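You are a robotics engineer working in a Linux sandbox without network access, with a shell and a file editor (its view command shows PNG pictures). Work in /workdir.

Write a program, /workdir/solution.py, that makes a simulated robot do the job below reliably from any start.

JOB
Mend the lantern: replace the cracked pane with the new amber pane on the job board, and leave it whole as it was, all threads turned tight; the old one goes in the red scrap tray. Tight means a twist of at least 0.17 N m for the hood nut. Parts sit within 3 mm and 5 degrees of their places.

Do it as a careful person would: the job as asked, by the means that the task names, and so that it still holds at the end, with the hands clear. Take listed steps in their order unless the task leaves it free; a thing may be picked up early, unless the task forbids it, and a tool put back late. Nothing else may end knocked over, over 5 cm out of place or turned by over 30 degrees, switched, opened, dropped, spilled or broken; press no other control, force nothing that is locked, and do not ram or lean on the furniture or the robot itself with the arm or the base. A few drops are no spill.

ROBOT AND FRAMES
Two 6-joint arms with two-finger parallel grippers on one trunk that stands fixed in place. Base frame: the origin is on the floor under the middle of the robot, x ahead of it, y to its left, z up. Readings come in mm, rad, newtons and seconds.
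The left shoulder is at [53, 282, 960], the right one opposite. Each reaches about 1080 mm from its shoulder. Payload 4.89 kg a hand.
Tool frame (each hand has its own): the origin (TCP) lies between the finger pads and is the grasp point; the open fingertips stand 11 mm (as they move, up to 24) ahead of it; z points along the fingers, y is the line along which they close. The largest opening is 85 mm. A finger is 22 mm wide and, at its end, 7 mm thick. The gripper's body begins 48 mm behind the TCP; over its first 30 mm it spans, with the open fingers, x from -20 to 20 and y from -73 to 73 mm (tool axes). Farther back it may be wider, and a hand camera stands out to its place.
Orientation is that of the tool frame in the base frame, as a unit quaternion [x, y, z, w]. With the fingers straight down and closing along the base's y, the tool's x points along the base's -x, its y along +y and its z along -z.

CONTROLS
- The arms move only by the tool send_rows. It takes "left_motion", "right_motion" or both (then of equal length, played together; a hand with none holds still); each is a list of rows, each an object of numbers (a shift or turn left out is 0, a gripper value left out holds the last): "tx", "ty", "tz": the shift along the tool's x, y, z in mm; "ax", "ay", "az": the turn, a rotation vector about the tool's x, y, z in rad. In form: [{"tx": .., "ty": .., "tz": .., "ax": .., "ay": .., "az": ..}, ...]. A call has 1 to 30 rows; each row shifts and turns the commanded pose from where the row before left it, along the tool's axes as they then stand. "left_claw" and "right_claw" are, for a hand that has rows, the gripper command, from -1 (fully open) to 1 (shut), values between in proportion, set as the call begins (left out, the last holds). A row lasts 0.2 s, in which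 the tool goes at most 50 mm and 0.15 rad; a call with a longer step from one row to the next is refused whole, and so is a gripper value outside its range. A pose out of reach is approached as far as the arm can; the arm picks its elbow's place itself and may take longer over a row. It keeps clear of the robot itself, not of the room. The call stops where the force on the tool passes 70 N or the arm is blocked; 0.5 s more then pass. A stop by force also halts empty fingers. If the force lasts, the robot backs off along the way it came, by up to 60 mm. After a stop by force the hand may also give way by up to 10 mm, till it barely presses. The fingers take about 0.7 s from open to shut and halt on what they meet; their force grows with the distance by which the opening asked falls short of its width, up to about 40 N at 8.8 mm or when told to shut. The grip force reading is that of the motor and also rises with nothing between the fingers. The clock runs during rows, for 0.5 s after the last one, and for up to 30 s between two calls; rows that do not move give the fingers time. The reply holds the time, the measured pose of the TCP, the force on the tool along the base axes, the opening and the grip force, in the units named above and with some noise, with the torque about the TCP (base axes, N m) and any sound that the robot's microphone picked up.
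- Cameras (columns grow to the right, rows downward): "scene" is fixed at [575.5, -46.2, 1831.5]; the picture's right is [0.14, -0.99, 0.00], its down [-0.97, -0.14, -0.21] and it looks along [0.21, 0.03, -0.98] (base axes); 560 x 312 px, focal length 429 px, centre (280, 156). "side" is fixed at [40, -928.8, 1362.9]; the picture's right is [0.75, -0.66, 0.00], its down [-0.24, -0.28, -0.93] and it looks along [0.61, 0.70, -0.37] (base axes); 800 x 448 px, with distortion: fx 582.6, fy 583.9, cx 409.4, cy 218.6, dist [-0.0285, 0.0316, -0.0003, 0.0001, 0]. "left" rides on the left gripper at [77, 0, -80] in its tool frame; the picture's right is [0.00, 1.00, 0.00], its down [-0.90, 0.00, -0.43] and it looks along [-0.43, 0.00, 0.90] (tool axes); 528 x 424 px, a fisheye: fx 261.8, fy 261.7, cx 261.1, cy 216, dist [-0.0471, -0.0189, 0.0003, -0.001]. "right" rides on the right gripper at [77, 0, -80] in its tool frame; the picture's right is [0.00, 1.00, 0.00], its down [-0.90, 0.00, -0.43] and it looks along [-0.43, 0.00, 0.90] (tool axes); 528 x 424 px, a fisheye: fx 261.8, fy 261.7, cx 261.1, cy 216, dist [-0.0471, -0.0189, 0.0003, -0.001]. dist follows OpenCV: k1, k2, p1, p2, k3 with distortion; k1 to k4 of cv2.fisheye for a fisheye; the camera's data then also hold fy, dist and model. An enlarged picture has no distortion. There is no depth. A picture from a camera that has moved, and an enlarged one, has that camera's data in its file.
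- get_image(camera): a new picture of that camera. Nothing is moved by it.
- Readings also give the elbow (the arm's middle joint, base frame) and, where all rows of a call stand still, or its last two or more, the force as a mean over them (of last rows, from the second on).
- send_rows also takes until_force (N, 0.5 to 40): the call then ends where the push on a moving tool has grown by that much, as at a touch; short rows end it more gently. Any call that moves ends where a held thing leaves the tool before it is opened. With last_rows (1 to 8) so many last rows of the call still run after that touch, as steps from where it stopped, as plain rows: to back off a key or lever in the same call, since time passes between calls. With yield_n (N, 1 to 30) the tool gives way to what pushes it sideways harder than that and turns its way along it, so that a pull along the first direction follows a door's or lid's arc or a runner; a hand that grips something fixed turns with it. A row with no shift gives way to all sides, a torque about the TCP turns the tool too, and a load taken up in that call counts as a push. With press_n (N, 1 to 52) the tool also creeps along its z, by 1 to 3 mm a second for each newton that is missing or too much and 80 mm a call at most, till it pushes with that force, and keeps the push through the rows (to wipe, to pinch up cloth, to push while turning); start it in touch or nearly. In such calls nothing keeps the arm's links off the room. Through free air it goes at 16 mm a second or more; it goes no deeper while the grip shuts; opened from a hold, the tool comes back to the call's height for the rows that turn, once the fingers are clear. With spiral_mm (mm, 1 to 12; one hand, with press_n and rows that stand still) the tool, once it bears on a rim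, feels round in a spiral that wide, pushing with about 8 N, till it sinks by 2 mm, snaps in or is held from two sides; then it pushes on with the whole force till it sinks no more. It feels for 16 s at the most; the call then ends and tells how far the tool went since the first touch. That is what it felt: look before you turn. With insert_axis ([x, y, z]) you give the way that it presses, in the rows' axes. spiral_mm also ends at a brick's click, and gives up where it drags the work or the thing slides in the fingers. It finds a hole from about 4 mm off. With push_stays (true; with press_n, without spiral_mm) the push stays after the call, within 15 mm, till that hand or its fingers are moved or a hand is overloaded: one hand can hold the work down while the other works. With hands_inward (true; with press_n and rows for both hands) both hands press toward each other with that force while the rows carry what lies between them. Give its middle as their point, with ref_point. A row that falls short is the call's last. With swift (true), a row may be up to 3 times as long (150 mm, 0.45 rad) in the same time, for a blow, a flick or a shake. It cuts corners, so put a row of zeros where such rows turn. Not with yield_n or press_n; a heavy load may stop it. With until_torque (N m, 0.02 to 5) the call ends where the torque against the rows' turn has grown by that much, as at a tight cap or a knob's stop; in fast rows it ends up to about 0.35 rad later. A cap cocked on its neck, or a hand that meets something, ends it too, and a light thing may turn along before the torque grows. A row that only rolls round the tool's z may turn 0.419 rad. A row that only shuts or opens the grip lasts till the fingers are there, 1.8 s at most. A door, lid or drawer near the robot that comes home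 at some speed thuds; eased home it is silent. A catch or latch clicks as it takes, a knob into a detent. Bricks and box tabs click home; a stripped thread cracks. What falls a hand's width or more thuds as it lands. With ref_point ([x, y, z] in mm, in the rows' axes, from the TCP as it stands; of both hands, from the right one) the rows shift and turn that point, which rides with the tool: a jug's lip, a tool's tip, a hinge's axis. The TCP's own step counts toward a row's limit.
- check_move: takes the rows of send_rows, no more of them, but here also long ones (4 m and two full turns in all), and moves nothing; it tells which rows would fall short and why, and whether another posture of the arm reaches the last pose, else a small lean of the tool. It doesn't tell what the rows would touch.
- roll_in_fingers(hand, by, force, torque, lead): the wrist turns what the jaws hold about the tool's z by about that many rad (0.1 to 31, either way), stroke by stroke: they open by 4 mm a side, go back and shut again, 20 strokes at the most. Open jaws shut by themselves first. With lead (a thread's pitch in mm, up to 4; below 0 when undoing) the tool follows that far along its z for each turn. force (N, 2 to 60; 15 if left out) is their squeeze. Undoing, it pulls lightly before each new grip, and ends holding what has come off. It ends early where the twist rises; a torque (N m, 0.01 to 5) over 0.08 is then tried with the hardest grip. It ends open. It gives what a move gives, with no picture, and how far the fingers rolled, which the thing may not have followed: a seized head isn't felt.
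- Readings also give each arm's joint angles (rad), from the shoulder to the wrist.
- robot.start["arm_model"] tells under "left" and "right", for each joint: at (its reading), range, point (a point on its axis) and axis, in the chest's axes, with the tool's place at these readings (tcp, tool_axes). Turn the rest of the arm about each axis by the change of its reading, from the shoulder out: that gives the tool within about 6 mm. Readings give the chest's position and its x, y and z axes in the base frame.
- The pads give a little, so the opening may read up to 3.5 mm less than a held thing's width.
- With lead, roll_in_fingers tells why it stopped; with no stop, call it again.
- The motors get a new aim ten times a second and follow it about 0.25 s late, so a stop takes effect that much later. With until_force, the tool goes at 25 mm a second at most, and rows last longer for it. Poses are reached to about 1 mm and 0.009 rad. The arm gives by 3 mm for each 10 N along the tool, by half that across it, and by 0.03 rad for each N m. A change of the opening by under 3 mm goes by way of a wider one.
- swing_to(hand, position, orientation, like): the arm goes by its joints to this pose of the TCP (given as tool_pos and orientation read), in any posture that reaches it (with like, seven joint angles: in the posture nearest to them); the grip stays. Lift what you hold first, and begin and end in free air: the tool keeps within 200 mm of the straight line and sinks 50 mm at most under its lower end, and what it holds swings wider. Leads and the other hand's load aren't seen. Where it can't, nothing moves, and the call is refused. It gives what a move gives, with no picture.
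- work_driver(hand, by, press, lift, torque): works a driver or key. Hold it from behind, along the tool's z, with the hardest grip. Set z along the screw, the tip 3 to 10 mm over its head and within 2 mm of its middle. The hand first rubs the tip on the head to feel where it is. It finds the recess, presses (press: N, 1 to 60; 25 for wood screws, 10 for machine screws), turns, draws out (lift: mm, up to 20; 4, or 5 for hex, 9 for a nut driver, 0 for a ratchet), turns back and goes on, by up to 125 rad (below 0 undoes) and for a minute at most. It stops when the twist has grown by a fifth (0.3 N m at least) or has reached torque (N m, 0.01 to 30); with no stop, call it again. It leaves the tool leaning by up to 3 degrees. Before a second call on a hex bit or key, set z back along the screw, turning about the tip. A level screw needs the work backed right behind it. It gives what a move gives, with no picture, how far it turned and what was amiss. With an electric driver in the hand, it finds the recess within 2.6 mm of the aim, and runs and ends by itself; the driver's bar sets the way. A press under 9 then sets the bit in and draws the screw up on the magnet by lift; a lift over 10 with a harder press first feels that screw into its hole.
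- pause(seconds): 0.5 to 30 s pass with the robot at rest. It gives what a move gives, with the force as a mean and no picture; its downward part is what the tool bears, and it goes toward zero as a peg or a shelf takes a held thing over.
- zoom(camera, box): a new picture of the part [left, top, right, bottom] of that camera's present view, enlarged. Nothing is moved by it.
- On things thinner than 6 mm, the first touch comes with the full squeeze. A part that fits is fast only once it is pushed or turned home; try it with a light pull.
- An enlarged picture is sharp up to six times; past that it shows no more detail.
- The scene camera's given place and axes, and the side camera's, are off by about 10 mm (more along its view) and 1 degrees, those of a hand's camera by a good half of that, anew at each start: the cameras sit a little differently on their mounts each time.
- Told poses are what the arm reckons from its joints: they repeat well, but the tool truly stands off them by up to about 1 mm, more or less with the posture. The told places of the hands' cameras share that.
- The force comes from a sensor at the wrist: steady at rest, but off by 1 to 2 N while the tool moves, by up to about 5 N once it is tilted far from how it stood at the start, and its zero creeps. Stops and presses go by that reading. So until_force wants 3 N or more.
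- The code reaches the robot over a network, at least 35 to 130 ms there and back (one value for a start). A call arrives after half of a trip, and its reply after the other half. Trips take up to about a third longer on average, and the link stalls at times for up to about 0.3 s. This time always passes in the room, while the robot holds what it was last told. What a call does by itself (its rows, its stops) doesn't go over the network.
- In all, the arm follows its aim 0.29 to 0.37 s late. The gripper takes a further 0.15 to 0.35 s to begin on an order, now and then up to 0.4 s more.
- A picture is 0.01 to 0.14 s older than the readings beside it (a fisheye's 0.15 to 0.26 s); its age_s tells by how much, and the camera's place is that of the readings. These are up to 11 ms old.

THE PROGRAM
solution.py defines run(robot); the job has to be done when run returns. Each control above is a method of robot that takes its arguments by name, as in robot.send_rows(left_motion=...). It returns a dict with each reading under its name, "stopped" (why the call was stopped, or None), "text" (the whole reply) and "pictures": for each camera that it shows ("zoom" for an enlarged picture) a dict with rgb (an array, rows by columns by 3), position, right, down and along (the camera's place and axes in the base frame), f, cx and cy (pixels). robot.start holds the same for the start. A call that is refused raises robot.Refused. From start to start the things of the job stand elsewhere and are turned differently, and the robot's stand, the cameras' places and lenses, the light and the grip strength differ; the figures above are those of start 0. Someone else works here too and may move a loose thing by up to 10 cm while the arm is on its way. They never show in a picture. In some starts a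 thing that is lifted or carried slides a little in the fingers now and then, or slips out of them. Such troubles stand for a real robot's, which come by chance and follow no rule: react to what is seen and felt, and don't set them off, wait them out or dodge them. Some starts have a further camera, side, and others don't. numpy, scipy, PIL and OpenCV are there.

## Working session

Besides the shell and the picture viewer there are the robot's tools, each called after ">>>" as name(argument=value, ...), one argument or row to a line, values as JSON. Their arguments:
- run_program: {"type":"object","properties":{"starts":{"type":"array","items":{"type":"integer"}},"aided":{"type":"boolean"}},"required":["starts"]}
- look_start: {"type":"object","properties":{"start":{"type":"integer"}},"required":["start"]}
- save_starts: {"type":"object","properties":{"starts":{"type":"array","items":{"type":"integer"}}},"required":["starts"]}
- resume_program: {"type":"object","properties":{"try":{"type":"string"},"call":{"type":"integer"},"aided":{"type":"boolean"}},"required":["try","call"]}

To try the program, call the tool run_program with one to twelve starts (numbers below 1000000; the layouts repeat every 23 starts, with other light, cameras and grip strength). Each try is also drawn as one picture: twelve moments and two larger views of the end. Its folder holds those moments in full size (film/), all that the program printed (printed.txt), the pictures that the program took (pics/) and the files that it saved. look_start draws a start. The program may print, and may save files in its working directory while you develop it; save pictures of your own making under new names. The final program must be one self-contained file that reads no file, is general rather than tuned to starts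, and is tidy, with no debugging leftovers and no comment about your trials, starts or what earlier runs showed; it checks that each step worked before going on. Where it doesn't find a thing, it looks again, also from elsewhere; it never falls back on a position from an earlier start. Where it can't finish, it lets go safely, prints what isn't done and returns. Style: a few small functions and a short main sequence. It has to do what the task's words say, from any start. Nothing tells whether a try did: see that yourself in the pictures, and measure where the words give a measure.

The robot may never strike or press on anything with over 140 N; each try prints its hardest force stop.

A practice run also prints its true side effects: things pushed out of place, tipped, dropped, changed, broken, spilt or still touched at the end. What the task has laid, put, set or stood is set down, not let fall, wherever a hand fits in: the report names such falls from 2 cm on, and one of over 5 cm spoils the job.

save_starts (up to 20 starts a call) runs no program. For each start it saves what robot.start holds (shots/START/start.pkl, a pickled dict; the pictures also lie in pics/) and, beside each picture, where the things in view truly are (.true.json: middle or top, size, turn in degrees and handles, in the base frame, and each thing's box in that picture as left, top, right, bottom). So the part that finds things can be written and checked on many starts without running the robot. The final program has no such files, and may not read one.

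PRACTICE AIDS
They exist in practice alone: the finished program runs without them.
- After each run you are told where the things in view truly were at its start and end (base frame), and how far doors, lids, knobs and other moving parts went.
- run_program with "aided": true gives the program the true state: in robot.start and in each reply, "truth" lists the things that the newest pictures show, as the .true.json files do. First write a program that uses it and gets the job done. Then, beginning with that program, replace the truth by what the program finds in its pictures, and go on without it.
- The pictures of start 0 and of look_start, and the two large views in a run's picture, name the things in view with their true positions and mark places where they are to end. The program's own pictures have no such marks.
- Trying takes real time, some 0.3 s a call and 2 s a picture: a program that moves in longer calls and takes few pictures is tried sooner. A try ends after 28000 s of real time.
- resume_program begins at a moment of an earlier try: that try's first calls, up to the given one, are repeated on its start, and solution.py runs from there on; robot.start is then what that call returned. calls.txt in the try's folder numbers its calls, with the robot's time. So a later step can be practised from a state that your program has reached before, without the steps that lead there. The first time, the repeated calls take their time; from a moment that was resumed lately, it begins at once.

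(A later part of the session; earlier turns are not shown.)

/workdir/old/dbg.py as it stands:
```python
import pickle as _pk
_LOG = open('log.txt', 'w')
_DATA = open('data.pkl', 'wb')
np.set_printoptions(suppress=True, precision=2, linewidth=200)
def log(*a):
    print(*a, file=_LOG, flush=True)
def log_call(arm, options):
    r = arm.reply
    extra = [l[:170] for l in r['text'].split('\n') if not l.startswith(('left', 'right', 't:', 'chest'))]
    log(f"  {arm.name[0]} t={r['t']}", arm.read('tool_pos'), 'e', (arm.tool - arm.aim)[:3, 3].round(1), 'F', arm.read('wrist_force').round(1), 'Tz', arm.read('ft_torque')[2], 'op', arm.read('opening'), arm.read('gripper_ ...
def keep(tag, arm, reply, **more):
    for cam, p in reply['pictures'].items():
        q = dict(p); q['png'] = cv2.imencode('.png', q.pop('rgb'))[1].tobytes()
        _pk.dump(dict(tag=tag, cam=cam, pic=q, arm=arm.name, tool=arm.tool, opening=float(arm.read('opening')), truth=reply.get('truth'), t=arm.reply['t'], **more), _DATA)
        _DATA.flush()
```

```bash
cd /workdir; cat src/e_bench.py
```

```text
# ---------------------------------------------------------------- the things on the bench

RESTING = np.array((3, 3, 0.1, 0.001, 0.001, 0.05))
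LEVEL = np.array((10, 10, 15, 0.002, 0.002, 0.1))
TUMBLED = np.array((10, 10, 15, 0.2, 0.2, 0.2))
IN_HAND = np.array((1, 1, 4, 0.01, 0.01, 0.01))
ROUGH, FINE = (4, 4, 3, 3, 2, 2, 1.4, 1, 0.7, 0.5), (0.35, 0.35)
NEAR_TURNS, ALL_TURNS = np.arange(-12, 13, 4) * DEG, np.arange(-90, 90, 6) * DEG

Way = namedtuple('Way', 'arm grip start goal')


@dataclass(eq=False)
class Part:
    name: str
    shape: Shape
    twins: list                 # own poses in which it looks and works the same
    enough: float               # the least score of a true fit
    tint: tuple = None          # bounds of its colour, where that tells it from the rest
    rests: tuple = (pose(),)    # the ways it can lie, the right one first
    grips: list = ()            # tool poses in its own frame
    width: float = 0            # between the fingers
    seat: np.ndarray = None     # its place in the lantern
    depth: float = 0            # how far it slides into its seat
    parking: tuple = None       # where to put it by, from the lantern, and how much room it takes
    pose: np.ndarray = None
    fell_at: np.ndarray = None


def grips(point, yaws, leans):
    return [hand_pose(point, yaw * DEG, lean * DEG) for yaw in yaws for lean in leans]


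def make_nut(name, seat, parking):
    rests = (pose(), pose((-9, 0, 12.2)) @ pitch(90 * DEG), pose((0, 0, 14)) @ pitch(180 * DEG))
    holds = grips((0, 0, 9), [0], (0, 15, -15, 25, -25, 35, -35, 55, -55, 90, -90, 180)) + grips((-5.5, 0, 9), [0], [-145])
    return Part(name, NUT, spins(24), 0.6, None, rests, holds, 24.5, seat, 5, parking)


def make_pane(name, rest):
    holds = grips((0, 0, 90), [90], (0, 5, 10, 15, 20, 25, 30))
    return Part(name, PANE, spins(2), 0.3, ((0.35, 0.5), (0.8, 2.5)), (rest,), holds, 4, SLOTS[0], 116)


def make_keeper():
    flip = pose((0, 0, 10), np.pi * np.sqrt((0.5, 0.5, 0)))
    holds = [T @ grip for T in spins(4)[:2] for grip in grips((0, 50, 7.5), (0, 180), (0, 15, -15, 30, -30))]
    return Part('keeper', KEEPER, [T @ side for T in spins(2) for side in (pose(), flip)], 0.45, grips=holds, width=20,
                seat=pose((0, 0, 132)), depth=19, parking=(-118, 150, 68))


def make_hood():
    return Part('hood', HOOD, spins(2), 0.45, grips=grips((0, 0, 43), (0, 45, 90, 135), (10, 20, 30, -15, -30)), width=23.5,
                seat=pose((0, 0, 142)), depth=9, parking=(-118, 315, 72))


class Bench:
    """What is known of the things on the bench, and the ways to look at them and to reach them."""

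    def __init__(self, robot):
        self.arms = [Arm(robot, 'left'), Arm(robot, 'right')]
        self.arm = self.arms[1]
        self.lantern = Part('lantern', FRAME + copies(PANE, SLOTS[1:]), spins(2), 0.4)
        self.tray = Part('scrap tray', TRAY, spins(2), 0.35, ((0.55, -0.1), (1.3, 0.35)))
        self.nuts = [make_nut('near nut', STUDS[0], (-130, 30, 32)), make_nut('far nut', STUDS[1], (-115, -130, 32))]
        self.hood, self.keeper = make_hood(), make_keeper()
        self.old, self.new = make_pane('cracked pane', pose((0, 0, 2)) @ pitch(90 * DEG)), make_pane('new pane', pose())
        self.mounted = [self.old, self.keeper, self.hood, *self.nuts]
        self.things = [self.lantern, self.tray, self.new, *self.mounted]
        self.board = None

    def shape_of(self, part):
        return sum((p.shape.at(p.seat) for p in self.mounted if part is self.lantern), part.shape)

    def others(self, part):
        skipped = [part, *self.mounted] if part is self.lantern else [part]
        return sum((p.shape.at(p.pose) for p in self.things if p not in skipped and p.pose is not None), Shape())

    def put(self, part, T):
        part.pose, part.fell_at = T, None
        for inner in self.mounted if part is self.lantern else []:
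            self.put(inner, T @ inner.seat)

    # -- moving

    def over(self, T, part=None, hold=None):
        """A tool pose raised till the fingers, and a part in them, would pass over everything."""
        hand = gripper(0) if hold is None else gripper(0) + part.shape.at(hold)
        ceiling = self.others(part).points[:, 2].max(initial=0) + 10
        return lifted(T, max(0, ceiling - hand.heights(T)[0]))

    def travel(self, arm, T, opening=None):
        """Up, across and warily down to a pose; the other arm steps aside."""
        if arm is not self.arm:
            self.rest()
            self.arm = arm
        load = (arm.part, arm.hold) if arm.part else ()
        up, above, roll = self.over(arm.aim, *load), self.over(T, *load), arm.roll(T) - arm.roll(arm.aim)
        halfway = arc(up, up[:3, 3], roll / 2)[-1:] if abs(roll) > 120 * DEG else []
        arm.move(up, *halfway, above, still=1, opening=opening)
        if distance(above, T) > 1 and arm.follow(line(above, T, 12), still=2, until_force=8):
            raise Trouble(f'the {arm.name} hand met something on its way down')

    def rest(self):
        self.travel(self.arm, hand_pose(self.arm.shoulder + (480, -80 * self.arm.side, 100), 0))

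    def clears(self, part, T):
        """Whether the hand can come straight down to a pose."""
        things = self.others(part) + block(4000, 4000, 0, self.board - 3)
        hands = ((gripper(part.width + 16) + WRIST).at(lifted(T, rise)) for rise in (0, 30, 60, 100, 140))
        return not any(things.contains(hand.points) or hand.contains(things.points) for hand in hands)

    def easiest(self, arm, part, places, grip):
        """The least strain with which an arm holds a part at one of some places: strain, place and twin."""
        ways = [(arm.strain(T @ twin @ grip), T, twin) for T in places for twin in part.twins]
        for strain, T, twin in sorted((way for way in ways if way[0] < np.inf), key=lambda way: way[0]):
            tool = grasp(part, T @ twin, grip)
            in_reach = arm.spare_reach(self.over(tool, part, inv(grip))) > 10
            if in_reach and distance(tool, T @ twin @ grip) < 9 and self.clears(part, tool):
                return strain, T, twin
        return np.inf, None, None

    def plan(self, part, start, goals):
        """The easiest way to carry a part from a pose to one of some goals, or None."""
        least, way = np.inf, None
        for arm in self.arms:
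            for grip in part.grips:
                first, _, before = self.easiest(arm, part, [start], grip)
                second, goal, after = self.easiest(arm, part, goals if first < least else [], grip)
                if first + second < least:
                    least, way = first + second, Way(arm, after @ grip, start @ before @ inv(after), goal)
        return way

    # -- looking

    def view(self, point, arm=None):
        """Takes a camera over a point, or as near to that as an arm reaches."""
        arms = [arm] if arm else sorted(self.arms, key=lambda a: a is not self.arm)
        for back in range(30, 600, 40):
            for arm in arms:
                for lean in np.arange(0, 21, 5) * DEG:
                    T = self.over(hand_pose((point[0] - back, point[1], self.board + 230), 0, lean))
                    if arm.spare_reach(T) > 15:
                        return self.travel(arm, T, 85)
        raise Trouble('no arm reaches a place to look from')

    def look(self, part, points=None, margin=0):
        arm = self.arm
        hand = gripper(round(float(arm.read('opening')))).at(arm.tool)
        return Picture(arm.picture(points, margin), arm.tool @ arm.camera, hand + self.others(part))

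    def sight(self, part):
        """Fits a resting part where it is thought to be; tells whether it is there."""
        T, score = self.look(part, apply(part.pose, part.shape.points), 8).fit(part.shape, part.pose, RESTING)
        if score > part.enough:
            self.put(part, T)
        return score > part.enough

    def sight_held(self):
        """Measures how the held part sits in the fingers."""
        arm, part = self.arm, self.arm.part
        picture = self.look(part, apply(arm.tool @ arm.hold, part.shape.points), 8)
        guesses = (arm.tool @ pose((0, 0, slide)) @ arm.hold for slide in (0, 4, 8))
        T, score = best(picture.fit(part.shape, T, IN_HAND, arm.tool @ pose((0, 0, GRIP_AHEAD))) for T in guesses)
        if score > part.enough:
            arm.hold = inv(arm.tool) @ T

    def sight_stud(self, seat):
        """Where the nut of a stud is to sit."""
        guess = self.lantern.pose @ seat
        picture = self.look(self.arm.part, guess[None, :3, 3], 16)
        shape = stud(apply(inv(guess), picture.eye))
        near = picture.search(shape, guess, (6, 6), [0], 1)[:2]
        T, score = best(picture.fit(shape, T, RESTING * (1, 1, 1, 1, 1, 0.01), reaches=(1, 0.7, 0.5, 0.35, 0.25)) for T in [guess, *near])
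        return (T if score > 0.5 else guess)[:3, 3]

    def sight_studs(self):
        """Sharpens the lantern's pose by its two studs."""
        a, b = (self.sight_stud(seat) for seat in STUDS)
        self.put(self.lantern, pose((*(a + b)[:2] / 2, self.board), (0, 0, np.arctan2(*(b - a)[1::-1]) + 45 * DEG)))

    def identify(self, part, guess):
        """Fits a part near a guess, in any of the ways it may lie; tells whether it is there."""
        shape = self.shape_of(part)
        picture = self.look(part, apply(guess, shape.points), 20)
        picture.blot_out_cover()
        if part in self.nuts:
            ground = pose((*apply(guess, (0, 0, 9))[:2], shape.heights(guess)[0]))
            starts = zip((ground @ rest for rest in part.rests), ([0], 2 * ALL_TURNS, [0]))
        else:
            starts = [(guess, NEAR_TURNS)]
        guesses = [T for start, turns in starts for T in picture.search(shape, start, (15, 15), turns, 3)[:2]]
        level, tumbled = (best(picture.fit(shape, T, doubt, reaches=ROUGH + FINE) for T in guesses) for doubt in (LEVEL, TUMBLED))
        T, score = tumbled if part.parking and tumbled[1] > level[1] + 0.1 else level
        if self.board and T is level[0]:
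            afloat = shape.heights(T)[0] - self.board
            if abs(afloat) < 3 or part.seat is None:
                T, score = picture.fit(shape, lifted(T, -afloat), RESTING)
        if score > part.enough:
            self.put(part, T)
        return score > part.enough

    def hunt(self, part, levels):
        """Searches the camera's whole view for a part that stands at one of some heights."""
        shape, picture = self.shape_of(part), self.look(part)
        picture.blot_out_cover()
        if part.tint:
            picture.keep_tint(*part.tint)
        turns = [0] if part in self.nuts else ALL_TURNS
        middle = picture.eye[:2] + (100, 0)
        guesses = [T for z in levels for T in picture.search(shape, pose((*middle, z)) @ part.rests[0], (220, 300), turns, 5)]
        fits = [(T, picture.fit(shape, T, LEVEL, reaches=ROUGH)[1]) for T in guesses]
        return any(self.identify(part, T) for T, score in sorted(fits, key=lambda fit: -fit[1])[:4] if score > 0.2)

    def search_round(self, part):
        """Hunts for a part from one viewpoint after another."""
        first = [] if part.fell_at is None else [part.fell_at]
        around = [pose((x, y, 0)) @ self.lantern.pose for x, y in ((0, 220), (0, -220), (-130, 0), (-60, 420), (-60, -420))]
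        for T in first + sorted(around, key=lambda T: distance(T, (first or [self.arm.tool])[0])):
            self.view(T[:3, 3])
            if self.hunt(part, [self.board, self.board + 140] if part.parking else [self.board]):
                return
        raise Trouble(f'cannot find the {part.name}')

    def locate(self, part, arm=None):
        """Looks for a part where it is thought to be, and if it is not there, all round."""
        if part in self.mounted:
            self.locate(self.lantern)
            if self.sight(part) and distance(part.pose, self.lantern.pose @ part.seat) < 3:
                return
            self.mounted.remove(part)
        if part.pose is not None:
            self.view(part.pose[:3, 3], arm)
            if self.identify(part, part.pose):
                return
        self.search_round(part)

    def free_spots(self, part):
        """Patches of bare board with room for a part, the nearest to its parking place first."""
        x, y, room = part.parking
        wish = pose((x, y, 0)) @ pose(self.lantern.pose[:3, 3])
        self.view(wish[:3, 3] + (60, 0, 0))
        picture = self.look(part)
        grid = np.stack(np.meshgrid(*[np.arange(-300, 301, 4)] * 2, 0), -1)[:, :, 0]
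        points = apply(wish, grid).reshape(-1, 3)
        seen, tints = picture.shows(points), picture.tints(points)
        wood = np.median(tints[seen & (np.linalg.norm(points - self.lantern.pose[:3, 3], axis=1) < 180)], 0)
        bare = (seen & (np.linalg.norm(tints - wood, axis=1) < 0.13)).reshape(grid.shape[:2])
        roomy = cv2.erode(cv2.medianBlur(bare.astype(np.uint8), 3), np.ones((room // 4 * 2 + 1,) * 2), borderValue=0) > 0
        spots = []
        for offset in sorted(grid[roomy], key=np.linalg.norm):
            if len(spots) < 6 and all(np.linalg.norm(offset - spot) > 25 for spot in spots):
                spots.append(offset)
        if not spots:
            raise Trouble(f'no room for the {part.name} on the board')
        return [wish @ pose(spot) for spot in spots]


def grasp(part, T, grip):
    """The tool pose of a grip, raised so that the fingertips clear what the part stands on."""
    return lifted(T @ grip, max(0, part.shape.heights(T)[0] + 1.5 - gripper(0).heights(T @ grip)[0]))
```

```bash
cd /workdir; cat src/f_job.py; cat src/dbg.py
```

```text
# ---------------------------------------------------------------- getting to know the bench

def find_lantern(bench):
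    """Finds the closed lantern roughly, on a bench of unknown height."""
    arm, closed = bench.arms[0], Part('lantern', CLOSED, spins(2), 0.45)
    for x, y in ((720, 60), (650, 300), (600, -100)):
        bench.travel(arm, hand_pose((x, y, 1090), 0), 85)
        if bench.hunt(closed, range(680, 860, 30)):
            return bench.put(bench.lantern, closed.pose)
    raise Trouble('cannot find the lantern')


def calibrate(bench, arm):
    """Finds how the camera truly sits on a hand, from views of the lantern with the hand turned three ways."""
    corners = np.array([(x, y, 146) for x in (-60, 60) for y in (-60, 60)])
    doubt, told, rough, views = np.array((10, 10, 20, 0.02, 0.02, 0.1)), arm.camera, bench.lantern.pose, []
    for x, y, z, yaw in ((-105, 60, 335, 0), (-85, 30, 250, 0), (-85, 30, 250, 80), (-85, 30, 250, -80)):
        bench.travel(arm, hand_pose(rough[:3, 3] + (x, y * arm.side, z), yaw * DEG), 85)
        picture = bench.look(bench.lantern, apply(rough, CLOSED.points), 35)
        T, score = best(picture.fit(CLOSED, T, doubt, pose(apply(T, (0, 0, 146))), ROUGH)
                        for T in picture.search(CLOSED, rough, (36, 36), NEAR_TURNS, 3)[:2])
        if score < 0.45:
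            raise Trouble(f'the {arm.name} camera does not make out the lantern')
        views.append((arm.tool, apply(inv(picture.camera) @ T, corners)))

    def solved(x):
        return told @ pose(x[:3], x[3:6] / 100), rough @ pose((*x[6:8], 0), (0, 0, x[8] / 100))

    def errors(x):
        camera, lantern = solved(x)
        misses = [apply(tool @ camera, seen) - apply(lantern, corners) for tool, seen in views]
        return np.r_[np.ravel(misses), x[:3] / 50, x[3:6] / 5]

    arm.camera, lantern = solved(least_squares(errors, np.zeros(9)).x)
    bench.put(bench.lantern, lantern)


def touch_height(bench, arm):
    """Settles the lantern's height, and with it the camera's, by a light touch on a nut."""
    top = max((apply(nut.pose, (0, 0, 14)) for nut in bench.nuts), key=lambda p: arm.spare_reach(hand_pose(p, 0)))
    bench.travel(arm, hand_pose(top + (0, 0, 50), 0), 0)
    if not arm.feel(hand_pose(top - (0, 0, 35), 0), 3, 2):
        raise Trouble('the nut is not where it was seen')
    error = apply(arm.tool, (0, 0, 23.5))[2] - top[2]
    arm.settle(lifted(arm.aim, 40))
    arm.camera = pose((0, 0, -error)) @ arm.camera
    bench.put(bench.lantern, lifted(bench.lantern.pose, error))
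    bench.board = bench.lantern.pose[2, 3]


def shows_crack(bench, slot):
    """Whether a pane has thin pale lines on it."""
    T = bench.lantern.pose @ slot
    view = hand_pose(apply(T, (-65, 0, 175)), np.clip(yaw_of(T), -70 * DEG, 70 * DEG), 28 * DEG)
    bench.travel(min(bench.arms, key=lambda arm: arm.strain(view)), view, 85)
    picture = bench.look(bench.lantern)
    face = np.stack(np.meshgrid(0, np.arange(-34, 34, 0.5), np.arange(12, 100, 0.5)), -1)[:, 0]
    blue = sample(picture.colours, picture.project(apply(T, face)))[..., 2]
    return np.percentile(cv2.morphologyEx(blue, cv2.MORPH_TOPHAT, np.ones((9, 9))), 97) > 0.25


def survey(bench):
    find_lantern(bench)
    calibrate(bench, bench.arms[0])
    touch_height(bench, bench.arms[0])
    bench.locate(bench.new)
    calibrate(bench, bench.arms[1])
    *near, rear = sorted(SLOTS, key=lambda slot: (bench.lantern.pose @ slot)[0, 3])
    bench.old.seat = bench.new.seat = next((slot for slot in near if shows_crack(bench, slot)), rear)
    bench.lantern.shape = FRAME + copies(PANE, [slot for slot in SLOTS if slot is not bench.old.seat])
    bench.put(bench.lantern, bench.lantern.pose)
    bench.locate(bench.tray)


# ---------------------------------------------------------------- taking and placing

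OFFSETS = [pose((x, y, 0)) for x, y in ((0, 0), (0, 0), (1, 0), (-1, 0), (0, 1), (0, -1), (1, 1), (-1, -1), (1, -1), (-1, 1))]


def reach_round(bench, arm, part, grip):
    """Takes a close look at a part and brings the open fingers round it."""
    def above(clearance):
        T = grasp(part, part.pose, grip)
        return lifted(T, part.shape.heights(part.pose)[1] + clearance - gripper(0).heights(T)[0])

    bench.travel(arm, above(40), part.width + 16)
    if not bench.sight(part):
        raise Trouble(f'the {part.name} is no longer where it was')
    arm.settle(above(8))
    if arm.feel(grasp(part, part.pose, grip)):
        raise Trouble(f'the fingers bumped into something at the {part.name}')


def lift_out(bench, arm, part, height, force, step):
    """Lifts a gripped part, unless it is stuck."""
    low, arm.part = arm.aim, part
    if part in bench.mounted:
        bench.mounted.remove(part)
    if arm.feel(lifted(low, height), force, step):
        arm.move(low)
        arm.release(part.width + 16)
        raise Trouble(f'the {part.name} is stuck')


def take(bench, part, way):
    """Picks a part up as planned."""
    if way is None:
        raise Trouble(f'no hand can get at the {part.name}')
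    arm, part.pose = way.arm, way.start
    reach_round(bench, arm, part, way.grip)
    arm.hold = inv(arm.tool) @ part.pose
    arm.grip(part)
    lift_out(bench, arm, part, 25, 8, 5)


def lower(bench, goal):
    """Carries the held part over a goal and lowers it till it bears."""
    arm = bench.arm
    bench.travel(arm, lifted(goal, 16) @ inv(arm.hold))
    if not arm.feel(lifted(goal, -20) @ inv(arm.hold), 3, 2.5):
        raise Trouble(f'nothing bears the {arm.part.name}')


def set_down(bench, goal):
    part = bench.arm.part
    lower(bench, goal)
    bench.arm.release(part.width + 16)
    bench.put(part, goal)


def way_to_park(bench, part, spots):
    """The plan to set a part down right way up, or else in a way from which it can be righted."""
    goals = None
    for rest in part.rests:
        places = [spot @ T @ rest for spot in spots for T in spins(4)]
        goals = places if goals is None else [T for T in places if bench.plan(part, T, goals)]
        if way := bench.plan(part, part.pose, goals[:4]) or bench.plan(part, part.pose, goals[4:]):
            return way


def park(bench, part):
    """Puts a part by on the board."""
    spots = bench.free_spots(part)
    if on_stud(bench, part):
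        arm = unscrew(bench, part)
        set_down(bench, spots[0] @ spin(arm.heading(spots[0][:3, 3])))
    else:
        way = way_to_park(bench, part, spots)
        take(bench, part, way)
        set_down(bench, way.goal)


def scrap(bench, pane):
    """Stands a pane aslant at one end of the tray and lets its top edge down on a finger."""
    slant = 30 * DEG
    bench.locate(bench.tray)
    feet = [bench.tray.pose @ T @ pose((-75, 0, 5)) for T in spins(4)[1::2]]
    way = bench.plan(pane, pane.pose, [foot @ pitch(slant) for foot in feet])
    take(bench, pane, way)
    lower(bench, way.goal)
    arm, foot, path = way.arm, way.goal @ pitch(-slant), []
    arm.release(40)
    bench.put(pane, foot @ pose((0, 0, 1)) @ pitch(90 * DEG))
    for angle in np.linspace(slant + 9 * DEG, 86 * DEG, 20):
        edge = apply(pitch(angle), (0, 0, 115))
        point = edge + apply(pitch(slant), (-21, 0, 21.5 - min(28, (edge[2] - 8) / np.cos(slant))))
        path.append(pose(apply(foot, point), rotvec(arm.aim)))
    arm.follow(path, until_force=5)
    arm.feel(arm.aim @ pose((0, 0, -12)), 4, 3)


def fit_in(bench, part):
    """Sets a part into its seat, feeling round a little where it catches."""
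    way = bench.plan(part, part.pose, [bench.lantern.pose @ part.seat])
    if way is None and part.parking:
        return park(bench, part)
    bench.locate(bench.lantern, way and way.arm)
    bench.sight_studs()
    take(bench, part, way)
    arm, seat = way.arm, bench.lantern.pose @ part.seat
    bench.travel(arm, lifted(seat, part.depth + 14) @ inv(arm.hold))
    for offset in OFFSETS:
        bench.sight_held()
        T = offset @ seat @ inv(arm.hold)
        arm.settle(lifted(T, part.depth + 5))
        touched = arm.feel(lifted(T, part.depth - 8), 4, 2) or arm.feel(lifted(T, -8), 5)
        if touched and distance(arm.tool, T) < min(part.depth / 2, 8):
            arm.release(part.width + 20)
            bench.mounted.append(part)
            return bench.put(part, seat)
        arm.move(lifted(T, part.depth + 12), still=1)
    raise Trouble(f'the {part.name} does not go into its seat')


# ---------------------------------------------------------------- the nuts

Stroke = namedtuple('Stroke', 'arm grip yaw half step')


def on_stud(bench, part):
    return part in bench.nuts and min(distance(part.pose, bench.lantern.pose @ seat) for seat in STUDS) < 9


def stroke_at(bench, foot):
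    """How to turn a nut there: the arm, its grip, its yaw at mid stroke, half the stroke and a row's share of it."""
    arm = max(bench.arms, key=lambda a: a.spare_reach(hand_pose(foot, 0)) - 5 * a.side)
    for lean, half in np.array([(0, 150), (12, 65), (16, 60), (22, 50), (28, 40)]) * DEG:
        grip = hand_pose((0, 0, 7.8 + 11 * np.sin(lean)), 0, lean)
        yaw = arm.heading(foot) - (0.15 * arm.side if lean else 0)
        poses = [pose(foot + (0, 0, z), (0, 0, yaw + turn)) @ grip for z, turn in ((14, -half), (14, half), (62, 0))]
        if min(map(arm.spare_reach, poses)) > 10:
            return Stroke(arm, grip, yaw, half, 0.28 if lean else 0.41)
    raise Trouble('a nut is out of reach')


def turn(stroke, axis, angle, opening=None, **options):
    """Swings the hand about a thread's axis; with shut fingers it follows the thread's pitch of 1 mm."""
    arm = stroke.arm
    rise = 0 if opening else angle / (2 * np.pi)
    step = 0.28 if 'until_torque' in options else stroke.step
    return arm.follow([arm.aim] + arc(arm.aim, axis, angle, rise, step), opening, swift=True, **options)


def follows_pull(arm):
    """Pulls lightly at the gripped nut; if the thread holds it, goes back."""
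    low, height = arm.aim, arm.tool[2, 3]
    arm.move(lifted(low, 3), still=1)
    if arm.tool[2, 3] - height > 1.4:
        return True
    arm.follow([low])
    return False


def unscrew(bench, nut):
    """Turns a nut off its stud; gives the arm that then holds it."""
    stroke = stroke_at(bench, nut.pose[:3, 3])
    arm = stroke.arm
    nut.pose = pose(nut.pose[:3, 3], (0, 0, stroke.yaw))
    reach_round(bench, arm, nut, stroke.grip)
    axis = nut.pose[:3, 3]
    for count in range(int(8 * np.pi / stroke.half)):
        turn(stroke, axis, -stroke.half * (2 if count else 1), 34)
        turn(stroke, axis, 2 * stroke.half, 0, still=1)
        if follows_pull(arm):
            arm.hold = inv(stroke.grip)
            lift_out(bench, arm, nut, 10, 4, 2)
            arm.follow(arc(arm.aim, axis, -stroke.half, 10, stroke.step), swift=True)
            return arm
    raise Trouble(f'the {nut.name} does not come off')


def start_thread(bench, stroke, nut):
    """Sets the held nut on its stud and turns it till the thread holds; gives the thread's axis."""
    arm = stroke.arm

    def hand(foot, height, angle):
        return pose(foot + (0, 0, height), (0, 0, stroke.yaw + angle)) @ inv(arm.hold)

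    foot = (bench.lantern.pose @ nut.seat)[:3, 3]
    bench.travel(arm, hand(foot, 45, 0))
    arm.follow(arc(arm.aim, foot, stroke.half, -15, stroke.step), swift=True, still=2)
    for offset in OFFSETS:
        bench.sight_held()
        foot = apply(offset, bench.sight_stud(nut.seat))
        arm.settle(hand(foot, 10, stroke.half))
        arm.feel(hand(foot, -2, stroke.half), 3, 1.5)
        arm.move(lifted(arm.aim, -1))
        turn(stroke, foot, -2 * stroke.half, still=2)
        if not follows_pull(arm):
            arm.part = None
            return foot
        lift_out(bench, arm, nut, 10, 4, 2)
        arm.follow(arc(arm.aim, foot, 2 * stroke.half, 15, stroke.step), swift=True, still=2)
    raise Trouble(f'the thread of the {nut.name} does not catch')


def tighten(stroke, axis, nut):
    """Turns a seated nut on in small steps; gives the greatest twist reached."""
    arm = stroke.arm

    def twist():
        return arm.read('ft_torque')[2] + np.cross(arm.tool[:3, 3] - axis, arm.read('wrist_force'))[2] / 1000

    arm.release(34)
    arm.follow(arc(arm.aim, axis, 0.3 - yaw_of(spin(-stroke.yaw) @ arm.aim), 0, stroke.step), swift=True)
    arm.settle(pose(axis, (0, 0, stroke.yaw + 0.3)) @ stroke.grip)
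    zero, greatest = twist(), 0
    arm.grip(nut)
    for _ in range(14):
        arm.follow(arc(arm.aim, axis, -0.04))
        greatest = max(greatest, twist() - zero)
        if greatest > 0.27:
            break
    arm.release(34)
    return greatest


def screw_on(bench, nut):
    bench.locate(bench.lantern)
    stroke = stroke_at(bench, (bench.lantern.pose @ nut.seat)[:3, 3])
    _, _, twin = bench.easiest(stroke.arm, nut, [nut.pose], stroke.grip)
    if twin is None or on_stud(bench, nut):
        return park(bench, nut)
    take(bench, nut, Way(stroke.arm, stroke.grip, nut.pose @ twin, None))
    axis = start_thread(bench, stroke, nut)
    bench.put(nut, pose(axis))
    for _ in range(int(7 * np.pi / stroke.half)):
        turn(stroke, axis, 2 * stroke.half, 34)
        if turn(stroke, axis, -2 * stroke.half, 0, until_torque=0.12):
            break
    if not any(tighten(stroke, axis, nut) > 0.21 for _ in range(3)):
        raise Trouble(f'the {nut.name} does not get tight')
    bench.mounted.append(nut)


# ---------------------------------------------------------------- the job

def is_off(bench, part):
    low, high = part.shape.heights(pose())
    return part.shape.heights(part.pose)[1] < bench.board + high - low + 16


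def is_scrapped(bench, pane):
    return bool((abs(apply(inv(bench.tray.pose) @ pane.pose, PANE.points) - (0, 0, 15)) < (76, 86, 17)).all())


def is_on(bench, part):
    return part in bench.mounted


def let_go(bench):
    """Puts a held part back where it came from, opens the fingers and lifts the hand clear."""
    arm = bench.arm
    try:
        if arm.part:
            set_down(bench, arm.part.pose)
    except Trouble as trouble:
        print(trouble)
    arm.release(min(85, arm.read('opening') + 12))
    arm.follow(line(arm.aim, bench.over(arm.aim), 12), until_force=15)


def persist(bench, part, work, done):
    """Works on a part, looking afresh after each go, till it is seen to be done."""
    for _ in range(9):
        try:
            bench.locate(part)
            if done(bench, part):
                return
            work(bench, part)
        except Trouble as trouble:
            print(trouble)
            let_go(bench)
    raise Trouble(f'giving up on the {part.name}')


def run(robot):
    bench = Bench(robot)
    near, far = bench.nuts
    steps = ([(part, park, is_off) for part in (far, near, bench.hood, bench.keeper)] + [(bench.old, scrap, is_scrapped)]
             + [(part, fit_in, is_on) for part in (bench.new, bench.keeper, bench.hood)]
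             + [(nut, screw_on, is_on) for nut in (near, far)])
    try:
        survey(bench)
        while steps:
            persist(bench, *steps[0])
            steps.pop(0)
        bench.rest()
        print('The lantern is mended.')
    except (Trouble, robot.Refused) as trouble:
        let_go(bench)
        print(f'{trouble}; not done:', ', '.join(f'{work.__name__} {part.name}' for part, work, _ in steps))


# ======== debug hooks
import pickle as _pk, time as _time, traceback as _tb
_LOG = open('log.txt', 'w'); _DATA = open('data.pkl', 'wb'); _S = dict(n=0, truth=None, bench=None)
np.set_printoptions(suppress=True, precision=2, linewidth=200)
def log(*a): print(*a, file=_LOG, flush=True)
def _show(T): return None if T is None else np.r_[T[:3, 3], rotvec(T) / DEG].round(1)
_TN = {'near nut': 'hood nut', 'far nut': 'hood nut', 'hood': 'lantern hood', 'keeper': 'brass keeper', 'cracked pane': 'cracked pane', 'new pane': 'amber pane', 'scrap tray': 'red scrap tray'}
def _err(part, T):
    ts = [t for t in _S['truth'] or [] if t['name'] == _TN.get(part.name)]
    if not ts or T is None: return ''
    P = apply(T, part.shape.points); c = (P.min(0) + P.max(0)) / 2
    t = min(ts, key=lambda t: np.linalg.norm(np.array(t.get('centre', t.get('top'))) - c))
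    return f"err {(c - t.get('centre', t.get('top'))).round(1)} tyaw {t['yaw']} tilt {t.get('tilt')}"
def _wrap(owner, name, after, before=None):
    f = owner[name] if isinstance(owner, dict) else getattr(owner, name)
    def g(*a, **k):
        if before: before(*a, **k)
        r = f(*a, **k)
        if after: after(r, *a, **k)
        return r
    g.__name__ = name
    if isinstance(owner, dict): owner[name] = g
    else: setattr(owner, name, g)
class _Robot:
    def __init__(self, r): self.r, self.start, self.Refused = r, r.start, r.Refused
    def send_rows(self, **k):
        r = self.r.send_rows(**k); n = 'left' if 'left_motion' in k else 'right'
        extra = [l[:110] for l in r['text'].split('\n') if not l.startswith(('left', 'right', 't:', 'chest'))]
        log(f"    {n[0]} t={r['t']} n={len(k[n + '_motion'])}", r[n + '_tool_pos'], 'F', r[n + '_wrist_force'], 'Tz', r[n + '_ft_torque'][2], 'op', r[n + '_opening'],
            {q[-6:]: round(float(v), 2) for q, v in k.items() if 'motion' not in q} or '', extra or '')
        return r
    def _pic(self, r):
        _S['truth'] = r.get('truth'); _S['n'] += 1; _S['scores'] = []
        b = _S['bench']; arm = b.arm
        q = dict(next(iter(r['pictures'].values()))); q['png'] = cv2.imencode('.png', q.pop('rgb'))[1].tobytes()
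        tag = '/'.join(f.name for f in _tb.extract_stack()[-14:-2] if f.name not in ('g', 'picture', 'look', '<genexpr>', 'run', 'persist', '_run'))[-60:]
        _pk.dump(dict(n=_S['n'], tag=tag, pic=q, arm=arm.name, tool=arm.tool, camera=arm.camera, opening=float(arm.read('opening')), truth=r.get('truth'), t=arm.reply['t'], board=b.board,
                      poses={p.name: p.pose for p in b.things}, mounted=[p.name for p in b.mounted], held=arm.part and arm.part.name, hold=arm.hold), _DATA); _DATA.flush()
        return r
    def get_image(self, **k): return self._pic(self.r.get_image(**k))
    def zoom(self, **k): return self._pic(self.r.zoom(**k))
def _sc(): return f"#{_S['n']} " + ' '.join(f'{s:.2f}' for s in sorted(_S['scores'])[::-1][:4])
_G = globals()
_wrap(Picture, 'fit', lambda r, *a, **k: _S['scores'].append(r[1]))
_wrap(Bench, '__init__', lambda r, b, *a: _S.update(bench=b))
_wrap(Bench, 'sight', lambda r, b, p, *a: log('  sight', p.name, r, _sc(), _show(p.pose), _err(p, p.pose)))
_wrap(Bench, 'identify', lambda r, b, p, g: log('  identify', p.name, r, _sc(), _show(g), '->', _show(p.pose), _err(p, p.pose) if r else ''), lambda *a: log('  (hunt', _sc()))
_wrap(Bench, 'hunt', lambda r, b, p, *a: log('  hunt', p.name, r, _sc()))
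_wrap(Bench, 'sight_held', lambda r, b: log('  held', b.arm.part.name, _sc(), _show(b.arm.hold @ inv(_S['hold'])), _err(b.arm.part, b.arm.tool @ b.arm.hold)), lambda b: _S.update(hold=b.arm.hold))
_wrap(Bench, 'sight_stud', lambda r, b, seat: log('  stud', _sc(), r, (r - (b.lantern.pose @ seat)[:3, 3]).round(1)))
_wrap(Bench, 'free_spots', lambda r, b, p: log('  spot', p.name, _S['n'], (r[0] - b.lantern.pose)[:3, 3].round(0)))
_wrap(Bench, 'plan', lambda r, b, p, s, g: s is p.pose and log('  plan', p.name, r and (r.arm.name, *[(round(yaw_of(T @ r.grip) / DEG), round(np.arccos(min(1, -(T @ r.grip)[2, 2])) / DEG)) for T in (r.start, r.goal)], _show(r.goal))))
_wrap(_G, 'calibrate', lambda r, b, arm: log('  calibrated', arm.name, _show(inv(_S['cam']) @ arm.camera), _show(b.lantern.pose), _err(b.hood, b.hood.pose)), lambda b, arm: _S.update(cam=arm.camera))
_wrap(_G, 'touch_height', lambda r, b, arm: log('  board', b.board))
_wrap(_G, 'shows_crack', lambda r, *a: log('  crack', r))
_wrap(_G, 'stroke_at', lambda r, *a: log('  stroke', r.arm.name, round(r.yaw / DEG), round(r.half / DEG)))
_wrap(_G, 'follows_pull', lambda r, *a: log('  pull', r))
_wrap(_G, 'tighten', lambda r, *a: (log('  twist', r), print('twist', round(r, 2))))
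_wrap(_G, 'persist', None, lambda b, p, w, d: log('==', w.__name__, p.name))
_wrap(Trouble, '__init__', lambda r, e, m: log('TROUBLE', m))
_run = run
def run(robot):
    try: _run(_Robot(robot))
    except Exception: log(_tb.format_exc()); raise
    finally: print('t', _S['bench'].arm.reply['t'], 'pics', _S['n'], 'cpu', round(_time.process_time()))
```

>>> run_program(
  starts=[1,3,7,17],
  aided=true,
)

```text
start 1: the program ran to its end; ended at 584 s after 298 calls; force stops 0; side effects: none; picture: runs/018_start1/film.png
truly, at the start (base frame, mm): amber pane middle [865.0, 200.0, 812.0], turned -90.0 degrees; amber pane middle [825.0, -50.0, 828.0], turned 0.0 degrees; amber pane middle [825.0, 50.0, 828.0], turned 0.0 degrees; brass keeper middle [825.0, 0.0, 892.0], turned -90.0 degrees; lantern hood middle [825.0, 0.0, 923.0], turned -90.0 degrees; hood nut middle [775.0, 50.0, 908.0], turned -90.0 degrees; hood nut middle [875.0, -50.0, 908.0], turned -90.0 degrees; cracked pane middle [775.0, 0.0, 828.0], turned -90.0 degrees; red scrap tray top [845.0, -290.0, 759.0], turned -90.0 degrees
truly, at the end (base frame, mm): amber pane middle [865.0, 200.0, 812.0], turned -90.0 degrees; amber pane middle [829.0, -51.0, 828.0], turned 1.0 degrees; amber pane middle [878.0, -1.0, 828.0], turned -89.0 degrees; amber pane middle [827.0, 49.0, 828.0], turned 1.0 degrees; brass keeper middle [828.0, -1.0, 892.0], turned -90.0 degrees; lantern hood middle [711.0, 317.0, 781.0], turned -90.0 degrees; hood nut middle [700.0, 30.0, 762.0], turned 174.0 degrees; hood nut middle [712.0, -127.0, 762.0], turned -49.0 degrees; cracked pane middle [778.0, -1.0, 828.0], turned -90.0 degrees; red scrap tray top [845.0, -290.0, 759.0], turned -90.0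 degrees; lantern frame middle [827.0, -1.0, 830.0], turned -89.0 degrees; job board middle [795.0, 0.0, 755.0], turned -90.0 degrees; scrap tray middle [845.0, -290.0, 770.0], turned -90.0 degrees
the fingers bumped into something at the far nut
the fingers bumped into something at the near nut
no hand can get at the keeper
no hand can get at the keeper
no hand can get at the keeper
no hand can get at the keeper
no hand can get at the keeper
no hand can get at the keeper
no hand can get at the keeper
no hand can get at the keeper
no hand can get at the keeper
giving up on the keeper; not done: park keeper, scrap cracked pane, fit_in new pane, fit_in keeper, fit_in hood, screw_on near nut, screw_on far nut
t 583.6 pics 94 cpu 105

start 3: the program ran to its end; ended at 669 s after 344 calls; force stops 0; side effects: none; picture: runs/018_start3/film.png
truly, at the start (base frame, mm): amber pane middle [865.0, 250.0, 812.0], turned -90.0 degrees; amber pane middle [825.0, 0.0, 828.0], turned 0.0 degrees; amber pane middle [825.0, 100.0, 828.0], turned 0.0 degrees; brass keeper middle [825.0, 50.0, 892.0], turned -90.0 degrees; lantern hood middle [825.0, 50.0, 923.0], turned -90.0 degrees; hood nut middle [775.0, 100.0, 908.0], turned -90.0 degrees; hood nut middle [875.0, 0.0, 908.0], turned -90.0 degrees; cracked pane middle [775.0, 50.0, 828.0], turned -90.0 degrees; red scrap tray top [845.0, -240.0, 759.0], turned -90.0 degrees
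truly, at the end (base frame, mm): amber pane middle [865.0, 250.0, 812.0], turned -90.0 degrees; amber pane middle [829.0, -1.0, 828.0], turned 1.0 degrees; amber pane middle [878.0, 50.0, 828.0], turned -89.0 degrees; amber pane middle [827.0, 99.0, 828.0], turned 1.0 degrees; brass keeper middle [828.0, 49.0, 892.0], turned -89.0 degrees; lantern hood middle [711.0, 367.0, 781.0], turned -93.0 degrees; hood nut middle [697.0, 82.0, 762.0], turned 178.0 degrees; hood nut middle [710.0, -78.0, 762.0], turned -154.0 degrees; cracked pane middle [778.0, 49.0, 828.0], turned -89.0 degrees; red scrap tray top [845.0, -240.0, 759.0], turned -90.0 degrees; lantern frame middle [827.0, 49.0, 830.0], turned -89.0 degrees; job board middle [795.0, 50.0, 755.0], turned -90.0 degrees
cannot find the lantern
cannot find the lantern
the fingers bumped into something at the near nut
the fingers bumped into something at the near nut
no hand can get at the keeper
no hand can get at the keeper
no hand can get at the keeper
no hand can get at the keeper
no hand can get at the keeper
no hand can get at the keeper
no hand can get at the keeper
no hand can get at the keeper
no hand can get at the keeper
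giving up on the keeper; not done: park keeper, scrap cracked pane, fit_in new pane, fit_in keeper, fit_in hood, screw_on near nut, screw_on far nut
t 668.6 pics 119 cpu 136

start 7: the program ran to its end; ended at 538 s after 298 calls; force stops 0; side effects: none; picture: runs/018_start7/film.png
truly, at the start (base frame, mm): amber pane middle [865.0, 150.0, 812.0], turned -90.0 degrees; amber pane middle [825.0, -100.0, 828.0], turned 0.0 degrees; amber pane middle [825.0, 0.0, 828.0], turned 0.0 degrees; brass keeper middle [825.0, -50.0, 892.0], turned -90.0 degrees; lantern hood middle [825.0, -50.0, 923.0], turned -90.0 degrees; hood nut middle [775.0, 0.0, 908.0], turned -90.0 degrees; hood nut middle [875.0, -100.0, 908.0], turned -90.0 degrees; cracked pane middle [775.0, -50.0, 828.0], turned -90.0 degrees; red scrap tray top [845.0, -340.0, 759.0], turned -90.0 degrees
truly, at the end (base frame, mm): amber pane middle [865.0, 150.0, 812.0], turned -90.0 degrees; amber pane middle [827.0, -102.0, 828.0], turned 0.0 degrees; amber pane middle [827.0, -2.0, 828.0], turned 0.0 degrees; brass keeper middle [827.0, -52.0, 892.0], turned -90.0 degrees; lantern hood middle [827.0, -52.0, 923.0], turned -90.0 degrees; hood nut middle [777.0, -2.0, 908.0], turned -90.0 degrees; hood nut middle [712.0, -178.0, 762.0], turned -46.0 degrees; cracked pane middle [777.0, -52.0, 828.0], turned -90.0 degrees; red scrap tray top [845.0, -340.0, 759.0], turned -90.0 degrees; lantern frame middle [826.0, -52.0, 830.0], turned -90.0 degrees; job board middle [795.0, -50.0, 755.0], turned -90.0 degrees; scrap tray middle [845.0, -340.0, 770.0], turned -90.0 degrees; lantern leaflet middle [1099.0, -344.0, 873.0], turned -83.0 degrees
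no hand can get at the near nut
no hand can get at the near nut
the hood is stuck
the hood is stuck
the hood is stuck
the hood is stuck
the hood is stuck
the hood is stuck
the hood is stuck
the hood is stuck
the hood is stuck
giving up on the hood; not done: park hood, park keeper, scrap cracked pane, fit_in new pane, fit_in keeper, fit_in hood, screw_on near nut, screw_on far nut
t 538.4 pics 83 cpu 86

start 17: the program ran to its end; ended at 1044 s after 589 calls; force stops 0; side effects: none; picture: runs/018_start17/film.png
truly, at the start (base frame, mm): amber pane middle [865.0, 300.0, 812.0], turned -90.0 degrees; amber pane middle [825.0, 50.0, 828.0], turned 0.0 degrees; amber pane middle [825.0, 150.0, 828.0], turned 0.0 degrees; brass keeper middle [825.0, 100.0, 892.0], turned -90.0 degrees; lantern hood middle [825.0, 100.0, 923.0], turned -90.0 degrees; hood nut middle [775.0, 150.0, 908.0], turned -90.0 degrees; hood nut middle [875.0, 50.0, 908.0], turned -90.0 degrees; cracked pane middle [775.0, 100.0, 828.0], turned -90.0 degrees; red scrap tray top [845.0, -190.0, 759.0], turned -90.0 degrees
truly, at the end (base frame, mm): amber pane middle [865.0, 300.0, 812.0], turned -90.0 degrees; amber pane middle [829.0, 48.0, 828.0], turned 0.0 degrees; amber pane middle [828.0, 148.0, 828.0], turned 0.0 degrees; brass keeper middle [828.0, 98.0, 892.0], turned -90.0 degrees; lantern hood middle [829.0, 98.0, 923.0], turned -91.0 degrees; hood nut middle [699.0, 130.0, 762.0], turned -179.0 degrees; hood nut middle [711.0, -27.0, 762.0], turned -32.0 degrees; cracked pane middle [778.0, 97.0, 828.0], turned -90.0 degrees; red scrap tray top [845.0, -190.0, 759.0], turned -90.0 degrees
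cannot find the lantern
cannot find the lantern
cannot find the lantern
the fingers bumped into something at the near nut
the fingers bumped into something at the near nut
the fingers bumped into something at the near nut
the left arm was stopped: stopped in row 9 (left hand): the arm was blocked (forearm on something outside); the commanded pose is now the measured one
the left arm was stopped: stopped in row 13 (left hand): the arm was blocked (forearm on something outside); the commanded pose is now the measured one
the left arm was stopped: stopped in row 9 (left hand): the arm was blocked; the commanded pose is now the measured one
cannot find the keeper
cannot find the keeper
cannot find the keeper
cannot find the keeper
cannot find the keeper
cannot find the keeper
cannot find the keeper
cannot find the keeper
giving up on the keeper; not done: park keeper, scrap cracked pane, fit_in new pane, fit_in keeper, fit_in hood, screw_on near nut, screw_on far nut
t 1044.0 pics 309 cpu 358
```

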